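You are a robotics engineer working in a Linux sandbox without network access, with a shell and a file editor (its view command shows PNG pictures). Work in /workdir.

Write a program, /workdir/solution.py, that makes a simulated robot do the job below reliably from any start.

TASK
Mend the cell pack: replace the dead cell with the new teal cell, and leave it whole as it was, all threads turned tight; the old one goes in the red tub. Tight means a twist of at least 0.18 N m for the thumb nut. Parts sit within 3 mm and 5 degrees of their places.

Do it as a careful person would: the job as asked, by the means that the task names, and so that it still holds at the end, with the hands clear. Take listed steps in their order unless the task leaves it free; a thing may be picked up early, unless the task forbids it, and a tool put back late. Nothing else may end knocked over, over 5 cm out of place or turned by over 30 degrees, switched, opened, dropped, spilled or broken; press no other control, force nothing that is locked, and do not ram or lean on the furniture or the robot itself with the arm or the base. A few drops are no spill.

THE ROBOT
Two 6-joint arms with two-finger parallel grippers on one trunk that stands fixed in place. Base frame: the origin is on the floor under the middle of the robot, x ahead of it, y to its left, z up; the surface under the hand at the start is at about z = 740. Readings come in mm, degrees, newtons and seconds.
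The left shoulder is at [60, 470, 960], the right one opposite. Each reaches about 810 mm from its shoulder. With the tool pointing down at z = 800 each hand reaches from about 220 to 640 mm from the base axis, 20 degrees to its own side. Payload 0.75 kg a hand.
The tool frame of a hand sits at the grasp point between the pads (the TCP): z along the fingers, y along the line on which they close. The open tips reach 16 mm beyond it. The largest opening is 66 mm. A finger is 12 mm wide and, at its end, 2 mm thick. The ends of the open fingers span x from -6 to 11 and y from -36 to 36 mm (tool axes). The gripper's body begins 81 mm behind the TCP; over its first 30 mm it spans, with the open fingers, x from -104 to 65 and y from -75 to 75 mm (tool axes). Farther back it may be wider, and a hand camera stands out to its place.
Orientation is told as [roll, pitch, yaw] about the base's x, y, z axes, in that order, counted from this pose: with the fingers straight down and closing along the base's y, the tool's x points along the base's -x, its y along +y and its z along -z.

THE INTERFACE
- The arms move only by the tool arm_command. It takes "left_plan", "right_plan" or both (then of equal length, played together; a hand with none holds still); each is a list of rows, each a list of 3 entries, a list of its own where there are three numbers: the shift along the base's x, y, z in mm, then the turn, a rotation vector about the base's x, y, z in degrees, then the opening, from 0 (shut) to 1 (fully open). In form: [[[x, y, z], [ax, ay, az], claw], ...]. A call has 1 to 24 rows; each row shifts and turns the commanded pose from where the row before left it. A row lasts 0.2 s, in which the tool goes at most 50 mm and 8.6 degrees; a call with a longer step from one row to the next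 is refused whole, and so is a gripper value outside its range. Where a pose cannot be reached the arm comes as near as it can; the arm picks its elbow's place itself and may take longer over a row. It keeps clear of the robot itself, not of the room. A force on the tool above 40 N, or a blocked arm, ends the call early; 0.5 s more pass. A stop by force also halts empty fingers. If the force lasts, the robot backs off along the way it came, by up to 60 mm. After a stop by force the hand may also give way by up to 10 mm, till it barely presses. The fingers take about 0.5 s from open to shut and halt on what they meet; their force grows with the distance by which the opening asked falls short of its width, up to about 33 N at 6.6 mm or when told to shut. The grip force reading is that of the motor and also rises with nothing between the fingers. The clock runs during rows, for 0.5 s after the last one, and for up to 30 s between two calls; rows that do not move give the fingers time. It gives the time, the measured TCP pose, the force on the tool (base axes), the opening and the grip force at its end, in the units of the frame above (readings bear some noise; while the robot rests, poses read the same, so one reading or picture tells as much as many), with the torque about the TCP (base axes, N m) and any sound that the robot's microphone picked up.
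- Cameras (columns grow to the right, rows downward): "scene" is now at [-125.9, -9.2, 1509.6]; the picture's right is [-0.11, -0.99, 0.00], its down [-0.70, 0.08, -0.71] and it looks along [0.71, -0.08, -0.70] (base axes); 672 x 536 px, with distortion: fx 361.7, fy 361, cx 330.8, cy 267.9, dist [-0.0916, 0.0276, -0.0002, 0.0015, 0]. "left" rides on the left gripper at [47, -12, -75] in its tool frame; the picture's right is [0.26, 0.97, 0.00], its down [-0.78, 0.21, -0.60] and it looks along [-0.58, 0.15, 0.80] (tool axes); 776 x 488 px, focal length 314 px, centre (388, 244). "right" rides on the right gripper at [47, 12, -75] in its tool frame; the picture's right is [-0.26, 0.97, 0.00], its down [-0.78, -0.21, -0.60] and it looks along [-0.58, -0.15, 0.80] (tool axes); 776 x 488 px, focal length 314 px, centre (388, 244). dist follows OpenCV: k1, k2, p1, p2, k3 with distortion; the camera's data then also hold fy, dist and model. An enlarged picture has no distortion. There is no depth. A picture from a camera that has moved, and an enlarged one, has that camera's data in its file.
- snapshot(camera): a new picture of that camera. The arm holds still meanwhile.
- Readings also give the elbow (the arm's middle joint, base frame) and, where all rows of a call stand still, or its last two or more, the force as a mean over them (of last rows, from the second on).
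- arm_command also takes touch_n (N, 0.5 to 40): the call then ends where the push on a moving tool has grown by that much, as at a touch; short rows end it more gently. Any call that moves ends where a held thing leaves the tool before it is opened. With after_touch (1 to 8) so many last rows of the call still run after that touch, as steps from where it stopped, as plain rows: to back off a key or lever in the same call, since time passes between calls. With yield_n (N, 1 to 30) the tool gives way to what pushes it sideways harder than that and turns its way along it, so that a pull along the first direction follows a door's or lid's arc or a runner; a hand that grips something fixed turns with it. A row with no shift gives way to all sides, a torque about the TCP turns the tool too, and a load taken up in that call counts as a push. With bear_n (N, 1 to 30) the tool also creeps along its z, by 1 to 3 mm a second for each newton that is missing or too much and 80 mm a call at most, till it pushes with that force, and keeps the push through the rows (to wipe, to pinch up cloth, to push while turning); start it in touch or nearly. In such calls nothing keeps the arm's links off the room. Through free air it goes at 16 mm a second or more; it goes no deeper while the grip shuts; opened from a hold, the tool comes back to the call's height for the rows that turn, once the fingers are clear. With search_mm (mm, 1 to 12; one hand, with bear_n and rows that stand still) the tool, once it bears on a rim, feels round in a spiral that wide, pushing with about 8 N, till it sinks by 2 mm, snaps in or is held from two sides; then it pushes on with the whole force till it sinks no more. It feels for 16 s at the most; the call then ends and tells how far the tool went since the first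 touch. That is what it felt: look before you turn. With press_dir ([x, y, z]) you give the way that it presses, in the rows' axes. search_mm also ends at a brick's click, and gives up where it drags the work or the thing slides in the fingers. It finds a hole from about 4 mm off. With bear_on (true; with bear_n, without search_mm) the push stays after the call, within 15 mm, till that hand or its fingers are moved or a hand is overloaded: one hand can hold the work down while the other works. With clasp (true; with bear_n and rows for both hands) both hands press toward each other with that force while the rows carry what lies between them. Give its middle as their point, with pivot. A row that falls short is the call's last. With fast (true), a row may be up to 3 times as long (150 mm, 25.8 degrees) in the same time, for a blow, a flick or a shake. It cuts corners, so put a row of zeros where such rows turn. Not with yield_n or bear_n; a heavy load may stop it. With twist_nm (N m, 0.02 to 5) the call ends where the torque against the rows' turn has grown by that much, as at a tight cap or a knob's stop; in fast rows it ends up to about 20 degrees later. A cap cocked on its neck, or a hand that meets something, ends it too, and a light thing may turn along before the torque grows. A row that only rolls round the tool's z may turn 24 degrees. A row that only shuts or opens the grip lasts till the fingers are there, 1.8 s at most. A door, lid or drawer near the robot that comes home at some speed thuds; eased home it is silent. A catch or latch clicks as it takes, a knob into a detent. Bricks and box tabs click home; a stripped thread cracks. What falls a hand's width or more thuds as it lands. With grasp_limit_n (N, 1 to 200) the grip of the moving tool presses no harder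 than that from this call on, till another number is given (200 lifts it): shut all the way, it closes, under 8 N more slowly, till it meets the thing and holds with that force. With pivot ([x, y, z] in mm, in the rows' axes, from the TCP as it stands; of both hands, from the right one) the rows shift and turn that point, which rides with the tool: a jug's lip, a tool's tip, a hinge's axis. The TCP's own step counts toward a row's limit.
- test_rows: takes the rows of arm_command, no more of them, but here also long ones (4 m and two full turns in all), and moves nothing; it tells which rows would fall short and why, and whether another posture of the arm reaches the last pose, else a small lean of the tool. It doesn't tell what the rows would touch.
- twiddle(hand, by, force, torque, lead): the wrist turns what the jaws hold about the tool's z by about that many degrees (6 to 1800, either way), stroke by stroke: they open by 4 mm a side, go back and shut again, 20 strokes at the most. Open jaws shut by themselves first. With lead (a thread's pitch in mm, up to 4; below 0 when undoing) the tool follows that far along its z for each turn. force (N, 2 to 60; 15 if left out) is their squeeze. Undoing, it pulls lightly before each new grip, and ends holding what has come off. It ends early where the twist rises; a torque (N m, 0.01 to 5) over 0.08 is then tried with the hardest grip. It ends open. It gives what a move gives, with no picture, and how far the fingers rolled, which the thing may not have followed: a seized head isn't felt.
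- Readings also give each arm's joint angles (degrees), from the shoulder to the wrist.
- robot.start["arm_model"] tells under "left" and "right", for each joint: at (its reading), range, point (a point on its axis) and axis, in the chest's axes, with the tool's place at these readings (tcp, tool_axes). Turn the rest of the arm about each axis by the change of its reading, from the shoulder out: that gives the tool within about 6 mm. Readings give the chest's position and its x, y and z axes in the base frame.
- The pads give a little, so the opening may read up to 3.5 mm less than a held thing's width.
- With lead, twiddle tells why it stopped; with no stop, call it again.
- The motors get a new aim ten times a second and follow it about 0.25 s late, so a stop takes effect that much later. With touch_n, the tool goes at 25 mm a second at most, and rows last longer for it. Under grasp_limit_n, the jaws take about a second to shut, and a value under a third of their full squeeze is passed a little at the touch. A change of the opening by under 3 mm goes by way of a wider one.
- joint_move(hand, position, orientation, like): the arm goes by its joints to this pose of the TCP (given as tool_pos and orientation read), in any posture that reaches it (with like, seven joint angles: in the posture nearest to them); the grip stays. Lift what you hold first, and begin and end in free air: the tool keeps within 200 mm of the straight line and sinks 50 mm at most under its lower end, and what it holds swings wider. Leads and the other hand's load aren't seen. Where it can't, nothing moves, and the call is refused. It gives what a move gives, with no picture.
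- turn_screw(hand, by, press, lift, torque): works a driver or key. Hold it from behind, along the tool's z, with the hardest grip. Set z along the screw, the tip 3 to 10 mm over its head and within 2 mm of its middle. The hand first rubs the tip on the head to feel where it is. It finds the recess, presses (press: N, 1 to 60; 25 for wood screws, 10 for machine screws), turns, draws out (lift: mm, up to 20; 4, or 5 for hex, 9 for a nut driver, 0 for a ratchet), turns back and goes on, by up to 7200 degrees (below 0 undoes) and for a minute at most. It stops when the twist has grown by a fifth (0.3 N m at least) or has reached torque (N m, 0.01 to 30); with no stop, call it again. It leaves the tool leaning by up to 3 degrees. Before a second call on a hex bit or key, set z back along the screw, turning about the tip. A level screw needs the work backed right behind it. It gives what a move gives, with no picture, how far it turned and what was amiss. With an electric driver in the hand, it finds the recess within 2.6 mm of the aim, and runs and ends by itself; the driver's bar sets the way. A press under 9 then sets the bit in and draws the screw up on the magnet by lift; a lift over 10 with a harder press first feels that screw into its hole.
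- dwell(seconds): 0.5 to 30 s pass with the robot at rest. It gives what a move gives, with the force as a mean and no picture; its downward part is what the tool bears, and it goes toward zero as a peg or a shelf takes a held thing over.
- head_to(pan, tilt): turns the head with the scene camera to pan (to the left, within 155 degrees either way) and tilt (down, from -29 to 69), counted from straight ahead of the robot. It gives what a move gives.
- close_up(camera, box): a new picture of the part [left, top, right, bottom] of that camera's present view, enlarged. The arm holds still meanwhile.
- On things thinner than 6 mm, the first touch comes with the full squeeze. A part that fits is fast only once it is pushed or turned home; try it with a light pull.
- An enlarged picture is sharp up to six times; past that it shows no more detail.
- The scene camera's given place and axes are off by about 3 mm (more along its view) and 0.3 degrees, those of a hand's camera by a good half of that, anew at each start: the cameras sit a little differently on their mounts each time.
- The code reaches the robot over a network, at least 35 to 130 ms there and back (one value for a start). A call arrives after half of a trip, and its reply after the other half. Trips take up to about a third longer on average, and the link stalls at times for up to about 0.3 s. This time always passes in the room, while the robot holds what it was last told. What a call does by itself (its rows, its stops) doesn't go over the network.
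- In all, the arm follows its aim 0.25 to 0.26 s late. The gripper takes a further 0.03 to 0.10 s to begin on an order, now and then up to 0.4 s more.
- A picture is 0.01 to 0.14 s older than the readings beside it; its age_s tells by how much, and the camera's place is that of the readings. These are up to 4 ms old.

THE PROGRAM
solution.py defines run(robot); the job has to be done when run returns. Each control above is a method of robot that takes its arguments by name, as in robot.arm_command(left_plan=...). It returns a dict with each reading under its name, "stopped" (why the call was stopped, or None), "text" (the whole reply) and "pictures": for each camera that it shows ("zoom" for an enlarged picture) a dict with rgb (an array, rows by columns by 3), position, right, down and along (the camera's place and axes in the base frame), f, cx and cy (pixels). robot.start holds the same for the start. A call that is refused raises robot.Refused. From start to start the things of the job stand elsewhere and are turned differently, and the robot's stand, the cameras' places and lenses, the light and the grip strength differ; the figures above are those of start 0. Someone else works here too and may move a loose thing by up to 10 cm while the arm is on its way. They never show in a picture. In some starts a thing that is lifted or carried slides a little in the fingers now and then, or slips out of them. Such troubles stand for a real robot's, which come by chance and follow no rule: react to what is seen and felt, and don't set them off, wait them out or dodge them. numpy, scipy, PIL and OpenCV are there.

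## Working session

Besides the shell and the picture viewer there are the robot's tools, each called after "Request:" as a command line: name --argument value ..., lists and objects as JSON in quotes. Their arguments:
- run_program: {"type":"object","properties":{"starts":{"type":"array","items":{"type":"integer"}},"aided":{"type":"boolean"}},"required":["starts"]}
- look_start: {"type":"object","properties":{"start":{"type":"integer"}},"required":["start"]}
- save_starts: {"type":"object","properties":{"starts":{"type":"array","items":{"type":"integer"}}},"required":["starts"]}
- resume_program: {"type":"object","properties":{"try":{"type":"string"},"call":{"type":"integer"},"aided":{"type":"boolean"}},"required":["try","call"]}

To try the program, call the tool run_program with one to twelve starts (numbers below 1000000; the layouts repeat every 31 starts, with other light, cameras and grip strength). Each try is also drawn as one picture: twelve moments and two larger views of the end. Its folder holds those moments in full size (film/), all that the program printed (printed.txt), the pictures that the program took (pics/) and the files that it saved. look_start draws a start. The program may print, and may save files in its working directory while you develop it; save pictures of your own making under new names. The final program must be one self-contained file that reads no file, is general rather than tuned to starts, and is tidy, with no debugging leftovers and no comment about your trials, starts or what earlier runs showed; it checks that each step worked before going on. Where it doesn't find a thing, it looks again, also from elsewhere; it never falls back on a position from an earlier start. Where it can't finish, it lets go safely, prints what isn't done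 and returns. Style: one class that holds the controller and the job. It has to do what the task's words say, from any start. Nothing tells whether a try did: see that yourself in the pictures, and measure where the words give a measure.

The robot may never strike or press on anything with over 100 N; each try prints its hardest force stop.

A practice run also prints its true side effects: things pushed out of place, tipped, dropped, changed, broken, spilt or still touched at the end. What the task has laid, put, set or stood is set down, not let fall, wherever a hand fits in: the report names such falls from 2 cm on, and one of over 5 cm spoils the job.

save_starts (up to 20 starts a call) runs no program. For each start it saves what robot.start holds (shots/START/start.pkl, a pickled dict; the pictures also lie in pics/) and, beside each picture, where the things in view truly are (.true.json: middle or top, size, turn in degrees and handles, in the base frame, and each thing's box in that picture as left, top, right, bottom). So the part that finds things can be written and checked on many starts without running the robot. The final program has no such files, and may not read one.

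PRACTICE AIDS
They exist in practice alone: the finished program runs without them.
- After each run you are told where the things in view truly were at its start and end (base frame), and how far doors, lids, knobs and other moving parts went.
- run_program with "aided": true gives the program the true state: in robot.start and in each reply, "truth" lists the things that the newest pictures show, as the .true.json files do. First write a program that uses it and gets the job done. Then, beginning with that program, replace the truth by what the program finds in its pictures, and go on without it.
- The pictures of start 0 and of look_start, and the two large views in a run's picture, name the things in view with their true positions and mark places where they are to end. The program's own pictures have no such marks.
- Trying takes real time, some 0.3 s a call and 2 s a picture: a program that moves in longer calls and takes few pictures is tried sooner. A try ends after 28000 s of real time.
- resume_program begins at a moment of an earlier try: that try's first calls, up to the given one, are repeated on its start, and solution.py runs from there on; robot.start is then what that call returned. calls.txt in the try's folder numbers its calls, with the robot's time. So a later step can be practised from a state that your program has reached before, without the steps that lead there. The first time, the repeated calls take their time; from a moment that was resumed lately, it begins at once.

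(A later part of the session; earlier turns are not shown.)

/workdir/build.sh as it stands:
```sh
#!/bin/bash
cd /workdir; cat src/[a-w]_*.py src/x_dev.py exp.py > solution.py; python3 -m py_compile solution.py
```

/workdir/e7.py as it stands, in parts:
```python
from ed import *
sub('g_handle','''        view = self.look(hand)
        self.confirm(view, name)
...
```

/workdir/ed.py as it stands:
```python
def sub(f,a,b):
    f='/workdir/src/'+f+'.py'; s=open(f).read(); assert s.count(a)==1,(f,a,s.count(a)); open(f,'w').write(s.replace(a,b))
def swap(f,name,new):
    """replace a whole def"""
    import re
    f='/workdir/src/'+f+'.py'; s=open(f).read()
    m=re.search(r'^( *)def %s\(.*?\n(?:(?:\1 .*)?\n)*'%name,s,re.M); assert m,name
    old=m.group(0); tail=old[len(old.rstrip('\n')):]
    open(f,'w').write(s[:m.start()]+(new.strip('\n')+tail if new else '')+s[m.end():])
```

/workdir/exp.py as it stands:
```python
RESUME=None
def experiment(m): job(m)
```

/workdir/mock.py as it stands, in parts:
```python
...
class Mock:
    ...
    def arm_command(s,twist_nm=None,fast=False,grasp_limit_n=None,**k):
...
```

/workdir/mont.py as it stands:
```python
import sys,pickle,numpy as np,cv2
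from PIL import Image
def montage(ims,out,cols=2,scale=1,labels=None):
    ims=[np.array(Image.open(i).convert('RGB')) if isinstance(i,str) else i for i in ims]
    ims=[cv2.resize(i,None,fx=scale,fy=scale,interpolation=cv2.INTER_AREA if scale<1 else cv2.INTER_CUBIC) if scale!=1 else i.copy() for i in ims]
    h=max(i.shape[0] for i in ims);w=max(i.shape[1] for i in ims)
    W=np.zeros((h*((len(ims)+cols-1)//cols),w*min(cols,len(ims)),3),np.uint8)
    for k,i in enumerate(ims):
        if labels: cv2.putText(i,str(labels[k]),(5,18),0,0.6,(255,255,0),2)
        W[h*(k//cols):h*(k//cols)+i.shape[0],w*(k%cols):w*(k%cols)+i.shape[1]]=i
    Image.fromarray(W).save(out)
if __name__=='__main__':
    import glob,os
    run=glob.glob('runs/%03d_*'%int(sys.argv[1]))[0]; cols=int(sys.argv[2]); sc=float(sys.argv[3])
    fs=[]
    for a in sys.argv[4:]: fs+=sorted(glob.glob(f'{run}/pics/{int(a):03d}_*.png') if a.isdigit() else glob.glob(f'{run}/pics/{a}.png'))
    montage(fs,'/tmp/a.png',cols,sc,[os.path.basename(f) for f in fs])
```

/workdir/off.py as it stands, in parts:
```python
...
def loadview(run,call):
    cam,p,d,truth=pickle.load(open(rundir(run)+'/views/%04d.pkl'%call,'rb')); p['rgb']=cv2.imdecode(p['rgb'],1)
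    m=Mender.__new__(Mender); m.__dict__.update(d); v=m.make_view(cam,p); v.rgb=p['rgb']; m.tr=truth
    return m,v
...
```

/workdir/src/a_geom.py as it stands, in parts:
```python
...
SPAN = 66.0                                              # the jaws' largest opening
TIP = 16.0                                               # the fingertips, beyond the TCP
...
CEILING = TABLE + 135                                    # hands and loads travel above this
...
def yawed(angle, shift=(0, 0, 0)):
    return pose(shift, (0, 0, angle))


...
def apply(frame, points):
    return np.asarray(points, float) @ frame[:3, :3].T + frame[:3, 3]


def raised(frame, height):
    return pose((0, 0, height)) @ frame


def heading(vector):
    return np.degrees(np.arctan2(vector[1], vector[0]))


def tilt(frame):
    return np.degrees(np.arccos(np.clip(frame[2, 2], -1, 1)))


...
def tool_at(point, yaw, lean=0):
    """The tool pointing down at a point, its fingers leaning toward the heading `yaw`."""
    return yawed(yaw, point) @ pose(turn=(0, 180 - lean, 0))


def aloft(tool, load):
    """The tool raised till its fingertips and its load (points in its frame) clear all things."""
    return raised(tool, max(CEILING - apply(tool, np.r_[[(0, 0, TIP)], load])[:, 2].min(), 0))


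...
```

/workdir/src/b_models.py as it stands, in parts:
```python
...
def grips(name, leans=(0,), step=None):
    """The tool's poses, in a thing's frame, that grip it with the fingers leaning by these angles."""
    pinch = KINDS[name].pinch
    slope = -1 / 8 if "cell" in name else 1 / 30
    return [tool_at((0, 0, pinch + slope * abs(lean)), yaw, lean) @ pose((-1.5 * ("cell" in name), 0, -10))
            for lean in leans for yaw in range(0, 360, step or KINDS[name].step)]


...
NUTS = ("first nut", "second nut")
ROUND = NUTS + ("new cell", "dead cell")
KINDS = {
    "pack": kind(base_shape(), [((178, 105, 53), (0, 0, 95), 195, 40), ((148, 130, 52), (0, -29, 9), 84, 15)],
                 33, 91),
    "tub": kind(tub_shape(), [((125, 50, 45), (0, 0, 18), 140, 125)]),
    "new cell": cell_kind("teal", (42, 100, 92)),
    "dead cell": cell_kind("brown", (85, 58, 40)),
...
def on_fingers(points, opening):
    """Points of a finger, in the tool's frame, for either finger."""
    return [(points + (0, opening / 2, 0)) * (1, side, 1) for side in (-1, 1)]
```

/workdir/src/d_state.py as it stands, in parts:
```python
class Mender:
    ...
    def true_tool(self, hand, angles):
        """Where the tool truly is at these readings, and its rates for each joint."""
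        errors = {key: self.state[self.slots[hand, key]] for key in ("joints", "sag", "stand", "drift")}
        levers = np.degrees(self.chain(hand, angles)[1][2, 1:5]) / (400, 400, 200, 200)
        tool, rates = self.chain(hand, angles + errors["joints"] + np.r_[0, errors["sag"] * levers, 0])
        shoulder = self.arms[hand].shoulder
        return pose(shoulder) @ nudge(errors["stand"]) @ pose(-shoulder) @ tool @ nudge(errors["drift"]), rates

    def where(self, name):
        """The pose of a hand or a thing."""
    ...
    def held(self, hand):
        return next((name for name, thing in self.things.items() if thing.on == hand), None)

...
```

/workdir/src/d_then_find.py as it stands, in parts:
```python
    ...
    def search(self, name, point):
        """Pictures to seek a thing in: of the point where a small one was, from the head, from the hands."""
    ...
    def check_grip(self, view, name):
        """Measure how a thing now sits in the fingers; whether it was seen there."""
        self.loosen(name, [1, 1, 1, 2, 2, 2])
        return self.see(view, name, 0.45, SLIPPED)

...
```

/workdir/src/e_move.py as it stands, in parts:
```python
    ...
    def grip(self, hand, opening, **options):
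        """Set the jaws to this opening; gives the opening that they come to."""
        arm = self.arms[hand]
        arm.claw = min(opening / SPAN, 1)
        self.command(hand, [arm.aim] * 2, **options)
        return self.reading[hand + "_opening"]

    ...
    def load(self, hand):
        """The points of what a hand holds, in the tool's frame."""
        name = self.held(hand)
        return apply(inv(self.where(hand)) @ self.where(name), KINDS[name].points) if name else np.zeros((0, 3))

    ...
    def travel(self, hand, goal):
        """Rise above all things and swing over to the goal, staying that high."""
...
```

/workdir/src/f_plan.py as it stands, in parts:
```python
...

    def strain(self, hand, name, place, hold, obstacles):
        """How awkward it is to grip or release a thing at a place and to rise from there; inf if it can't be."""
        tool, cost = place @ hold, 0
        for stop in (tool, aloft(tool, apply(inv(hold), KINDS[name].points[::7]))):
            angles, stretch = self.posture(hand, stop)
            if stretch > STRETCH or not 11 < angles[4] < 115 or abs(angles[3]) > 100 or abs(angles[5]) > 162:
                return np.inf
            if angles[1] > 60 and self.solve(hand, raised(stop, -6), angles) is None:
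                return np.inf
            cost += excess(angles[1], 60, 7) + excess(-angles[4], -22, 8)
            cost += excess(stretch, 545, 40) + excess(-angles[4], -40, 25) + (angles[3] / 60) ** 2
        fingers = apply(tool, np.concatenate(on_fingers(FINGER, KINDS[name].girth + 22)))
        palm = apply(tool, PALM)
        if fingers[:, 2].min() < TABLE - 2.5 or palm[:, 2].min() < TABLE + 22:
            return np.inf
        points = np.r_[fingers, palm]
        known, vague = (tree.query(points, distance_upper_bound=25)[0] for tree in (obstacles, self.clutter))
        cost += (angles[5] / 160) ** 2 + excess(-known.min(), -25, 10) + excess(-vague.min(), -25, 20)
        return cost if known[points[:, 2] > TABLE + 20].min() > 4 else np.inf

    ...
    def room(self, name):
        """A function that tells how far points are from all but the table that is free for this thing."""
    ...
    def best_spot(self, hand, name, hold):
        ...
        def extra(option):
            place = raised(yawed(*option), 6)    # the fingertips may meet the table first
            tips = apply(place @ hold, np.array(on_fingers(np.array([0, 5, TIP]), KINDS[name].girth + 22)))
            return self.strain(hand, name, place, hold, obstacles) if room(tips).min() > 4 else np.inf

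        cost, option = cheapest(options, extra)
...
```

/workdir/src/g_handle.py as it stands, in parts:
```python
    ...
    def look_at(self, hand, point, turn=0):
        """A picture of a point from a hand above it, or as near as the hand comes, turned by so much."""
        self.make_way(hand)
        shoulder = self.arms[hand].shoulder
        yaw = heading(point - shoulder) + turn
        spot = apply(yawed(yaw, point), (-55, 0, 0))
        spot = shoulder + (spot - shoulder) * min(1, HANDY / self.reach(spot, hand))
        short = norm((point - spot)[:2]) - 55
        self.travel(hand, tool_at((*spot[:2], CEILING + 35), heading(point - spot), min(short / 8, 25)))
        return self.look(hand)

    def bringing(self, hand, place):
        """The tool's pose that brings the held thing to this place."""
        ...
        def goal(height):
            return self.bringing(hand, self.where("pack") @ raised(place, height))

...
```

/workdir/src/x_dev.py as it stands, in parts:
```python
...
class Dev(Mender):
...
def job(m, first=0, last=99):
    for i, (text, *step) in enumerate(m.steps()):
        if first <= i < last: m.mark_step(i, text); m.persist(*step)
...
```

View /tmp/a.png

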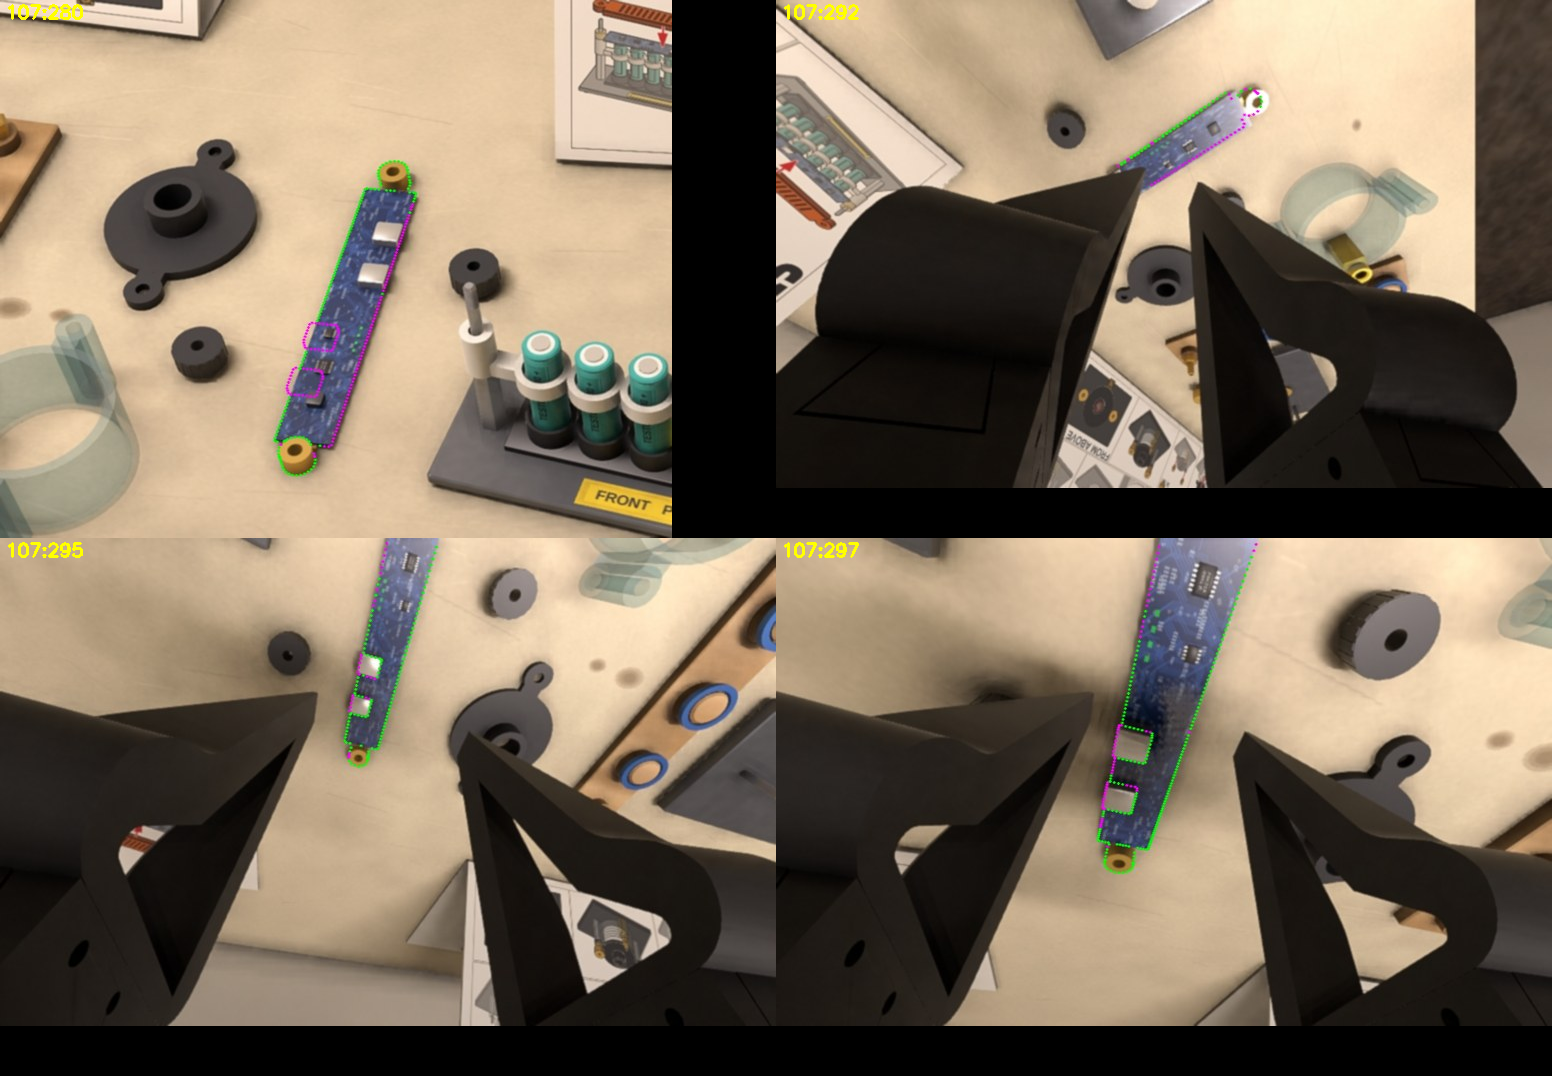

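```bash
cd /workdir && for d in runs/0[23]*; do [ -f $d/log.txt ] && awk -v d=$d '/^MARK/{m=$0} /left the tool|slipped/{print d, m, "|", substr($0,1,70)}' $d/log.txt; done | cut -c1-190 | head -40; echo; echo "in-hand WIDE fits:"; grep -h WIDE runs/03[01]*/log.txt | cut -c1-110 | head -40
```

```text
runs/024_start0 MARK 5 take off the second nut 147 t 285.0 |   ! 249 arm_command stopped in row 13 (left hand): the held thing left
runs/024_start0 MARK 5 take off the second nut 147 t 285.0 | the left arm was stopped in row 13 (left hand): the held thing left th
runs/024_start0 MARK 5 take off the second nut 147 t 285.0 |   ! 271 arm_command stopped in row 10 (left hand): the held thing left
runs/024_start0 MARK 5 take off the second nut 147 t 285.0 | the left arm was stopped in row 10 (left hand): the held thing left th
runs/024_start0 MARK 5 take off the second nut 147 t 285.0 |   ! 287 arm_command stopped in row 8 (left hand): the held thing left 
runs/024_start0 MARK 5 take off the second nut 147 t 285.0 | the left arm was stopped in row 8 (left hand): the held thing left the
runs/024_start5 MARK 4 take off the first nut 35 t 95.2 |   ! 79 arm_command stopped in row 10 (left hand): the held thing left 
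runs/024_start5 MARK 4 take off the first nut 35 t 95.2 | the left arm was stopped in row 10 (left hand): the held thing left th
runs/024_start5 MARK 4 take off the first nut 35 t 95.2 |   ! 163 arm_command stopped in row 6 (left hand): the held thing left 
runs/024_start5 MARK 4 take off the first nut 35 t 95.2 | the left arm was stopped in row 6 (left hand): the held thing left the
runs/027_start12 MARK 7 take off the board 150 t 345.2 |   ! 164 arm_command stopped in row 7 (left hand): the held thing left 
runs/027_start12 MARK 7 take off the board 150 t 345.2 | the board has slipped from the fingers; trying again
runs/029_start15 MARK 7 take off the board 171 t 370.9 |   ! 184 arm_command stopped in row 7 (left hand): the held thing left 
runs/029_start15 MARK 7 take off the board 171 t 370.9 | the board has slipped from the fingers; trying again
runs/029_start6 MARK 7 take off the board 165 t 382.8 |   ! 173 arm_command stopped in row 11 (left hand): the held thing left
runs/029_start6 MARK 7 take off the board 165 t 382.8 | the board has slipped from the fingers; trying again
runs/030_start25 MARK 15 tighten the second nut 396 t 821.6 |   ! 420 arm_command stopped in row 9 (left hand): the held thing left 
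runs/030_start25 MARK 15 tighten the second nut 396 t 821.6 | the left arm was stopped in row 9 (left hand): the held thing left the
runs/031_start107 MARK 10 fit the board 261 t 547.2 |   ! 272 arm_command stopped in row 11 (left hand): the held thing left
runs/031_start107 MARK 10 fit the board 261 t 547.2 | the board has slipped from the fingers; trying again

in-hand WIDE fits:
  fit 56 right new cell 79 0.93 WIDE [ -0.6  -1.  -12.3  -0.8   0.1  -0.1]
  fit 60 right new cell 73 0.95 WIDE [-1.1 -1.1  1.2 -0.3 -0.1 -0.1]
  fit 160 left second nut 25 0.65 WIDE [ 1.4  0.5  0.4  0.1 -0.  -0. ]
  fit 184 left board 98 0.68 WIDE [ 0.5  0.1 -0.2 -0.1  0.2  0.1]
  fit 265 left board 142 0.74 WIDE [-0.3  0.  -0.1 -0.3 -0.3 -0. ]
  fit 381 left second nut 33 0.86 WIDE [-0.3 -0.8  0.9 -1.2  0.5 -0. ]
  fit 198 left new cell 51 0.98 WIDE [ 1.3 -1.9 -0.9 -1.3 -0.9  0. ]
  fit 375 left second nut 34 0.87 WIDE [-0.7  0.2  0.4 -2.2  1.4  0. ]
  fit 378 left second nut 28 0.78 WIDE [-0.7 -0.   0.6 -1.3  1.4 -0. ]
  fit 201 left dead cell 45 0.74 WIDE [ 1.7 -0.1  0.8 -0.2 -1.1 -0.1]
  fit 280 left board 67 0.60 WIDE [ 1.1 -0.1 -1.2  0.3  0.3 -0.1]
  fit 447 left pack 187 0.82 WIDE [ 4.3 -2.  -0.1  0.  -0.1 -2.1]
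  fit 242 left board 136 0.72 WIDE [ 0.6 -0.9  0.2 -1.5  0.1  0. ]
  fit 87 left first nut 33 0.86 WIDE [ 0.  -0.2 -0.6 -2.3  1.4 -0. ]
  fit 237 left board 193 0.79 WIDE [ 0.3  1.4  0.9  3.1 -0.   0.1]
  fit 372 left second nut 28 0.80 WIDE [-0.8 -0.1  0.8 -0.8  2.2  0. ]
  fit 47 left new cell 71 0.97 WIDE [ 0.8 -0.4 -0.2 -1.6 -1.1 -0. ]
  fit 210 left dead cell 43 0.74 WIDE [-3.2 -0.2  0.1 -0.2  2.8  0.1]
  fit 380 left second nut 33 0.86 WIDE [-0.3  0.5  0.6 -0.5  1.2  0. ]
  fit 240 left new cell 65 0.91 WIDE [-0.  -0.2 -0.1 -0.1  0.  -0. ]
  fit 509 left second nut 33 0.95 WIDE [-0.1 -0.9 -2.4 -1.9 -0.1  0. ]
  fit 205 left dead cell 40 0.70 WIDE [-0.8  0.5  0.1  0.5  0.7 -0.2]
  fit 230 left new cell 42 0.90 WIDE [-2.2 -0.8 -1.1 -0.6  1.4  0. ]
  fit 429 left pack 217 0.92 WIDE [ 1.1 -0.7 -0.2  0.1  0.  -1.3]
  fit 95 left first nut 28 0.80 WIDE [-0.1 -0.1 -0.1 -1.2  1.4 -0. ]
  fit 201 scene tub 534 0.86 WIDE [ 8.  -0.2 -0.3 -0.  -0.   0. ]
  fit 306 left first nut 36 0.89 WIDE [ 0.  -0.4  0.6 -2.7  0.5  0. ]
  fit 218 left new cell 44 0.92 WIDE [ 1.1 -1.6 -0.7 -1.2 -0.8  0. ]
  fit 402 left second nut 50 0.95 WIDE [ 0.3 -0.2  0.4  0.2  0.1 -0. ]
  fit 286 left cover 159 0.58 WIDE [ 18.6 -15.    0.2   0.   -0.1   0.3]
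  fit 245 left new cell 44 0.92 WIDE [ 1.3 -1.8 -1.3 -1.1 -0.7 -0. ]
  fit 432 left second nut 28 0.78 WIDE [-1.3  0.4  1.4 -2.3 -0.9  0. ]
  fit 257 left board 69 0.52 WIDE [-0.4 -0.1  0.5 -1.7 -0.3 -0.1]
  fit 221 left dead cell 43 0.72 WIDE [-1.3  0.4  0.3  0.4  1.1 -0.1]
  fit 261 left board 29 0.39 WIDE [-21.1  -6.7  -0.1   0.   -0.   -0. ]
  fit 262 scene board 9 0.26 WIDE [-21.2 -12.2   0.    0.    0.    0.4]
  fit 111 left first nut 42 1.00 WIDE [ 0.5 -0.1 -3.3 -0.4  2.2  0. ]
  fit 410 left second nut 22 0.70 WIDE [-1.5  0.4  2.5 -1.4  0.5  0. ]
  fit 100 left first nut 36 0.89 WIDE [-0.1  0.1 -0.1  0.9  1.6 -0. ]
```

```bash
cd /workdir && cat > t32.py <<'E'
from off import *
import re
for d in sorted(glob.glob('runs/029_*')+glob.glob('runs/03[01]_*')):
    r=int(d[5:8]); s=int(d.split('start')[1]); txt=open(d+'/log.txt').read(); out=[]
    for mk in ('MARK 7','MARK 10'):
        if mk not in txt: continue
        seg=txt.split(mk)[1].split('MARK')[0]
        n=int(re.search(r'seize (\d+)',seg).group(1)); sl='slipped' in seg
        f=[int(x) for x in re.findall(r'fit (\d+) left board',seg)]
        try:
            m,v=loadview((r,s),max(x for x in f if x<=n)); b=m.where('board')
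            a=(inv(b)@m.where('left'))[2,3] if mk=='MARK 10' else 0
            res=[]
            for c in [x for x in f if x>n][:2]:
                m,v=loadview((r,s),c); m.check_grip(v,'board'); T=inv(m.where('board'))@m.where('left'); res.append('%.1f/%.1f'%(T[2,3],57.3*T[1,2]))
        except Exception as e: res=[repr(e)[:20]]
        out.append('%s %.1f %s'%('SLIP' if sl else '    ',a,' '.join(res)))
    print(r,s,' | '.join(out),flush=True)
E
OMP_NUM_THREADS=1 python3 t32.py
```

```text
Traceback (most recent call last):
  File "/workdir/t32.py", line 8, in <module>
    n=int(re.search(r'seize (\d+)',seg).group(1)); sl='slipped' in seg
          ^^^^^^^^^^^^^^^^^^^^^^^^^^^^^^^^^^^
AttributeError: 'NoneType' object has no attribute 'group'
```

```bash
cd /workdir && sed -i "s/glob.glob('runs\/029_\*')+//" t32.py && OMP_NUM_THREADS=1 python3 t32.py
```

```text
30 1      0.0 14.0/0.3 14.1/0.0 |      15.9 16.3/0.3 16.3/0.1
30 15      0.0 14.4/-1.3 14.4/-2.0 |      15.8 18.9/1.0 19.7/0.2
30 16      0.0 14.8/0.6 14.8/0.6 |      15.6 16.3/0.7 16.3/1.0
30 18      0.0 14.0/0.5 14.0/0.6 |      16.6 16.3/0.1 16.5/-0.1
30 22      0.0 13.6/0.7
30 23      0.0 16.2/-0.3 16.5/-0.2 |      15.3 15.4/-1.4 15.5/-1.6
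30 25      0.0 15.2/-1.1 15.4/-0.7 |      16.4 16.3/-1.2 15.8/-1.5
30 26      0.0 15.5/0.6 16.0/-0.0 |      15.8 16.2/0.0 14.8/0.9
30 27      0.0 13.4/0.4
30 28      0.0 14.8/0.6 14.8/0.7 |      15.7 15.7/1.5 15.6/1.5
30 30      0.0 14.1/-0.6 14.0/-1.0 |      15.9 15.6/-2.8 15.6/-2.6
30 6      0.0 15.8/-0.0 15.9/-0.1 |      16.3 16.6/-1.1 16.5/-1.3
31 100      0.0 15.2/-0.8 15.2/-1.0 |      16.2 16.4/0.4 16.5/0.3
31 101      0.0 15.2/0.2 15.2/0.0 |      15.5 15.7/-0.7 15.7/-0.9
31 102      0.0 15.1/0.2 15.1/0.1 |      16.5 16.6/-0.7 16.5/-0.6
31 103      0.0 15.7/-0.4 15.7/-1.3 |      16.0 15.9/0.6 15.8/1.3
31 104      0.0 13.7/-0.9 13.6/-2.2 |      16.2 16.3/1.4 16.1/1.7
31 105      0.0 13.2/-0.9 14.5/-1.3 |      15.5 16.1/-1.6 16.1/-1.4
31 106      0.0 13.9/0.3 14.1/0.2 |      16.4 16.7/-1.0 16.7/-1.1
31 107      0.0 15.4/-1.0 18.4/-0.5 | SLIP 15.8 160.7/6.0 160.7/6.0
31 115      0.0 14.5/0.2 14.5/0.1 |      15.8 15.0/1.1 15.5/-0.4
31 120      0.0 14.7/0.5 14.7/0.3 |      16.2 16.3/-1.1 16.3/-1.1
31 93      0.0 13.0/0.6 14.2/0.6 |      16.7 16.9/-2.7 17.0/-3.4
31 96      0.0 15.4/0.0 15.5/-0.3 |      16.0 15.9/-1.1 16.0/-1.3
```

```bash
cd /workdir && cat > t33.py <<'E'
import glob,re,numpy as np,sys
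for d in sorted(sum([glob.glob('runs/%03d_*'%int(a)) for a in sys.argv[1:]],[])):
    out=[];mk=''
    for l in open(d+'/log.txt'):
        if l.startswith('MARK'): mk=l.split()[1]
        g=re.match(r'\s+fit (\d+) (left|right) (\D+) (\d+) (\S+)\s+(WIDE)?\s*\[(.*)\]',l)
        if g and g.group(3) not in('pack','tub','left','right'):
            x=np.array(g.group(7).split(),float)
            if np.linalg.norm(x[:3])>2.7 or np.linalg.norm(x[3:])>4: out.append('%s:%s %s %s'%(mk,g.group(1),g.group(3)[:7],' '.join('%.0f'%a for a in x)))
    print(d[5:],'; '.join(out))
E
python3 t33.py 30 31
```

```text
030_start1 
030_start15 3:56 new cel -1 -1 -12 -1 0 -0; 10:264 board 1 -0 -3 -1 1 -0
030_start16 
030_start18 3:51 new cel -1 -2 -2 -0 0 0
030_start22 3:39 new cel -4 -5 4 -0 -0 -0; 3:49 new cel -2 2 3 0 -0 0
030_start23 
030_start25 15:425 second  -0 0 -3 -0 -0 0
030_start26 14:385 second  -0 -8 1 0 0 0; 14:385 second  0 8 1 -0 -0 0; 14:387 second  -0 -9 1 0 0 -0; 14:387 second  0 9 1 -0 -0 -0; 14:387 second  0 9 1 -0 -0 -0
030_start27 
030_start28 
030_start30 3:26 new cel 3 -1 -1 -0 0 0
030_start6 8:210 dead ce -3 -0 0 -0 3 0; 10:262 board -0 3 -0 1 0 -0
031_start100 12:331 first n 3 0 -1 0 -0 0; 12:331 first n -3 -0 -1 0 0 0; 12:333 first n 4 -0 -1 0 -0 0; 12:333 first n -4 0 -1 -0 0 0; 12:333 first n -4 0 -1 -0 0 0
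031_start101 3:46 new cel -0 -2 -3 -0 -0 0
031_start102 10:259 board 0 -5 -0 1 -0 0
031_start103 
031_start104 
031_start105 
031_start106 11:286 cover 19 -15 0 0 -0 0
031_start107 7:196 board -0 -0 -3 -0 1 0; 10:282 board 5 -0 0 0 0 -0; 10:292 board 5 -0 0 0 0 0; 10:292 board 5 -0 0 0 0 0; 10:295 board -2 2 -4 0 -0 -0; 10:297 board -2 -0 3 0 -0 -0
031_start115 3:26 new cel -4 -4 4 -0 -0 -0; 3:53 new cel -2 -1 -2 -0 0 -0
031_start120 10:261 board -21 -7 -0 0 -0 -0
031_start93 3:49 new cel -1 -2 -2 -0 -0 0; 4:111 first n 0 -0 -3 -0 2 0; 10:272 board -0 3 -0 1 0 -0; 14:410 second  -2 0 2 -1 0 0
031_start96 
```

```bash
cd /workdir && for a in 27_12 29_15 29_6; do ./lg $a | grep -B5 "left the tool" | cut -c1-120 | head -6; echo; done; ./lg 30_15 | sed -n '/MARK 3/,/MARK 4/p' | grep -v best_spot | tail -12 | cut -c1-120;  ./lg 30_15 | sed -n '/MARK 10/,/MARK 11/p' | head -12 | cut -c1-120
```

```text
 settle 158 0 [0.7 0.4 -1.1] [0.7 0.4 -1.1 -0.1 -0.1 0.3]
 approach 158 left board [463. 238. 836.] yaw -99 lean 0 [29. 31. 89. 1. 60. -68.] 3.7s
 seize 159 27.5 33.3 0.0s
 fit 162 left board 165 0.89 [0.5 -0.6 -0.6 -0.1 -0.1 -0.1]
 best_spot 162 left board 0.7 [365. 235. 740.] yaw -105 lean 0 0.4s
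 ! 164 arm_command stopped in row 7 (left hand): the held thing left the tool; the commanded pose is now the measured on

 settle 178 1 [0.7 0.8 -0.8] [0.5 0.8 -0.8 0.2 -0. -0.3]
 approach 179 left board [370. 140. 837.] yaw -88 lean 0 [46. 29. 93. 2. 58. -36.] 3.2s
 seize 180 26.9 33.6 0.0s
 fit 183 left board 202 0.94 [0.5 0.2 -0.9 -0.5 -1.6 -0.]
 best_spot 183 left board 3.6 [560. 235. 740.] yaw -90 lean 0 0.3s
 ! 184 arm_command stopped in row 7 (left hand): the held thing left the tool; the commanded pose is now the measured on

 fit 169 left pack 359 0.91 [-0. 0.1 -0.1 -0.2 0. -0.1]
 fit 169 left board 166 0.90 [0. 0.1 -0.1 -0. 0. -0.]
 settle 170 1 [1.9 1.1 -1.2] [0.6 -0.7 -1.4 -0.3 0.4 -0.1]
 approach 171 left board [384. 157. 837.] yaw -79 lean 0 [43. 29. 93. 2. 58. -36.] 1.6s
 seize 172 27.3 32.1 0.0s
 ! 173 arm_command stopped in row 11 (left hand): the held thing left the tool; the commanded pose is now the measured o

 fit 45 right pack 429 0.90 [2.5 2.4 -4.1 -0.1 -0.5 0.]
 fit 48 right new cell 37 1.00 [0.7 -0.5 1.4 0. -0.1 0.]
 fit 50 right new cell 87 0.97 [0.2 0. 0.4 0.1 -0.2 0.]
 settle 51 1 [1.2 2.8 1.8] [-0.6 -0. 0.7 -0.4 0.4 -0.1]
 descend 52 right [563. -57. 803.] yaw 25 lean 34 [42. 52. 64. -18. 33. 30.] 0.0s
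 fit 54 right new cell 76 0.97 [0. 0.2 0.1 0.7 -0.2 0.]
 seize 54 16.7 32.8 0.7s
 fit 56 right new cell 79 0.93 WIDE [-0.6 -1. -12.3 -0.8 0.1 -0.1]
 fit 60 right new cell 89 1.00 [-0.6 0.9 -1.5 0.8 0.5 0.1]
 settle 61 1 [1.4 2.2 4.4] [0.9 -0.3 -2.1 -0.4 0.3 -0.1]
 fit 67 right new cell 57 1.00 [-1.4 0.4 -0.2 -0. 0. 0.]
MARK 4 take off the first nut 67 t 111.8
MARK 10 fit the board 252 t 500.9
 fit 257 left board 79 0.80 [0.1 -0. 0. 0. -0. -0.]
 fit 259 left board 85 0.65 [-0. 0.1 -0. 0. 0. 0.]
 settle 260 0 [-0.6 0. -1.4] [-0.6 0. -1.4 -0. -0.1 0.]
 descend 260 left [560. 233. 756.] yaw -270 lean 0 [25. 56. 59. 2. 66. 121.] 0.0s
 fit 262 left board 128 0.78 [0.4 -1.4 -0. -0.3 0.1 0.]
 seize 262 27.2 32.8 2.5s
 fit 264 left board 99 0.63 [0.7 -0.1 -3.1 -0.8 1.3 -0.5]
 fit 266 left pack 122 0.95 [0. 0.2 0.1 0. -0. 0.]
 fit 269 left board 164 0.96 [-0.7 0.1 -0.9 0.8 2.2 0.4]
 fit 269 left pack 59 1.00 [0. 0.2 -0.1 0. -0. -0.]
 settle 269 10 [1.7 -0.5 0.1] [0.4 1.4 -0.4 -2.1 1. -0.1]
```

```bash
cd /workdir && python3 - <<'E'
from ed import *
sub('f_plan','''    def strain(self, hand, name, place, hold, obstacles):
        """How awkward it is to grip or release a thing at a place and to rise from there; inf if it can't be."""
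''','''    def strain(self, hand, name, place, hold, obstacles, short=2.5):
        """How awkward it is to grip or release a thing at a place and to rise from there; inf if it can't be.

        The table may stop the fingertips so far short of their goal.
        """
''')
sub('f_plan','TABLE - 2.5','TABLE - short')
sub('f_plan','''            place = raised(yawed(*option), 6)    # the fingertips may meet the table first
            tips = apply(place @ hold, np.array(on_fingers(np.array([0, 5, TIP]), KINDS[name].girth + 22)))
            return self.strain(hand, name, place, hold, obstacles) if room(tips).min() > 4 else np.inf
''','''            place = yawed(*option)
            tips = apply(place @ hold, np.array(on_fingers(np.array([0, 5, TIP]), KINDS[name].girth + 22)))
            if room(tips).min() <= 4:
                return np.inf
            facing = yawed(heading(option[1] - self.arms[self.main].shoulder), option[1]) if name in ROUND else place
            fetching = min(self.strain(self.main, name, facing, grip, obstacles) for grip in grips(name, step=180))
            return self.strain(hand, name, place, hold, obstacles, 8) + fetching
''')
sub('g_handle','''        self.travel(hand, tool_at((*spot[:2], CEILING + 35), heading(point - spot), min(short / 8, 25)))
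''','''        self.travel(hand, tool_at((*spot[:2], CEILING + 35), heading(point - spot), min(short / 8, 25)))
        if not self.held(hand) and self.arms[hand].claw < 1:
            self.grip(hand, SPAN)
''')
E
cat > exp_drop.py <<'E'
RESUME=None
def experiment(m):
    rng=np.random.default_rng(int(abs(m.robot.start['left_tool_pos'][0])*10+abs(m.robot.start['right_tool_pos'][1])*1000)+SEED)
    plan={int(s):float(rng.uniform(.15,1.7)) for s in rng.choice(STEPS,NDROP,replace=False)}; print('PLAN',plan,_os.getcwd())
    follow=Dev.follow; st={}
    def f(self,hand,path,free=True,**o):
        name=self.held(hand)
        if name and self.at in plan:
            st.setdefault(self.at,self.where(hand)[:3,3])
            for i,q in enumerate(path):
                d=self.true_tool(hand,q)[0][:3,3]-st[self.at]; T=self.true_tool(hand,q)[0]
                up=aloft(T,self.load(hand))[2,3]-st[self.at][2]
                if d[2]/max(up,1)+norm(d[:2])/130>plan[self.at]:
                    del plan[self.at]; follow(self,hand,path[:i+1],free,**o)
                    print('  ! DROP',name,'at',self.where(name)[:3,3].round(),'in pack',(inv(self.where('pack'))@self.where(name))[:3,3].round())
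                    self.robot.arm_command(**{hand+'_plan':[[[0,0,0],[0,0,0],(self.reading[hand+'_opening']+4)/66]]*5})
                    self.grip(hand,0); print('  ! no drop'); path=path[i:]; break
        return follow(self,hand,path,free,**o)
    Dev.follow=f
    find=Dev.find
    def g(self,name):
        try: return find(self,name)
        finally:
            k={'new cell':'teal cell','board':'charge board','cover':'pack cover'}.get(name,'thumb nut' if name in NUTS else name); P=inv(self.where('pack'))
            tr=[(apply(P,t['centre']).round().tolist(),round(t.get('tilt') or 0)) for t in self.robot.truth or [] if t['name']==k]
            print('  ! FOUND',name,name in self.things and (self.things[name].on,(P@self.where(name))[:3,3].round().tolist(),round(tilt(self.where(name)))),'true',[t for t in tr if k!='teal cell' or abs(t[0][2]-45)>2 or abs(t[0][1])>3])
    Dev.find=g
    job(m)
E
(cat exp_drop.py; echo "SEED=0; NDROP=3; STEPS=[3,4,5,6,7,8,9,10,11,12,14]") > exp.py; ./build.sh; (OMP_NUM_THREADS=1 timeout 550 python3 mock.py 11 & OMP_NUM_THREADS=1 timeout 550 python3 mock.py 7; wait); grep -h "PLAN\|  !\|trying\|Error\|^cpu" /tmp/mock11/log.txt /tmp/mock7/log.txt
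```

```text
EXC RuntimeError('the board is nowhere to be seen')
{'new cell': ('pack', np.float64(0.0)), 'board': (None, np.float64(211.4)), 'cover': (None, np.float64(208.5)), 'first nut': (None, np.float64(183.0)), 'second nut': (None, np.float64(427.9)), 'dead cell': (None, np.float64(279.2))} [25.09 27.17  9.  ] {'first nut': 6.5, 'second nut': 6.5, 'new cell': 6.5}
EXC RuntimeError('the board is nowhere to be seen')
{'new cell': (None, np.float64(192.6)), 'board': (None, np.float64(83.3)), 'cover': (None, np.float64(211.3)), 'first nut': (None, np.float64(211.1)), 'second nut': (None, np.float64(471.1)), 'dead cell': ('pack', np.float64(0.0))} [-350.21    6.28   13.  ] {'first nut': np.float64(6.5), 'second nut': np.float64(6.5)}
PLAN {14: 0.32304858071520604, 7: 1.5903308508444336, 10: 1.6325962657345918} /tmp/mock11
  ! FOUND pack (None, [0.0, 0.0, 0.0], 0) true []
  ! FOUND tub (None, [216.0, 141.0, -0.0], 0) true []
  ! FOUND new cell (None, [96.0, 209.0, 1.0], 0) true []
  ! DROP board at [462. 177. 878.] in pack [-81. -32. 138.]
the board has slipped from the fingers; trying again
  ! FOUND board (None, [-104.0, -52.0, 0.0], 0) true []
  ! FOUND dead cell False true []
  ! DROP board at [465. 300. 878.] in pack [-176. -111.  138.]
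the board has slipped from the fingers; trying again
  ! FOUND board (None, [-176.0, -111.0, 138.0], 1) true []
RuntimeError: the board is nowhere to be seen
cpu 251.54091792
PLAN {11: 0.44023474244935, 7: 1.1013725517330175, 8: 1.0021664976795452} /tmp/mock7
  ! FOUND pack (None, [0.0, 0.0, 0.0], 0) true []
  ! FOUND tub (None, [330.0, 50.0, -0.0], 0) true []
  ! FOUND new cell (None, [176.0, 121.0, 1.0], 0) true []
  ! DROP board at [412. 154. 876.] in pack [-24.  17. 136.]
the board has slipped from the fingers; trying again
  ! FOUND board ('pack', [0.0, -0.0, 78.0], 0) true []
RuntimeError: the board is nowhere to be seen
cpu 393.113636519
```

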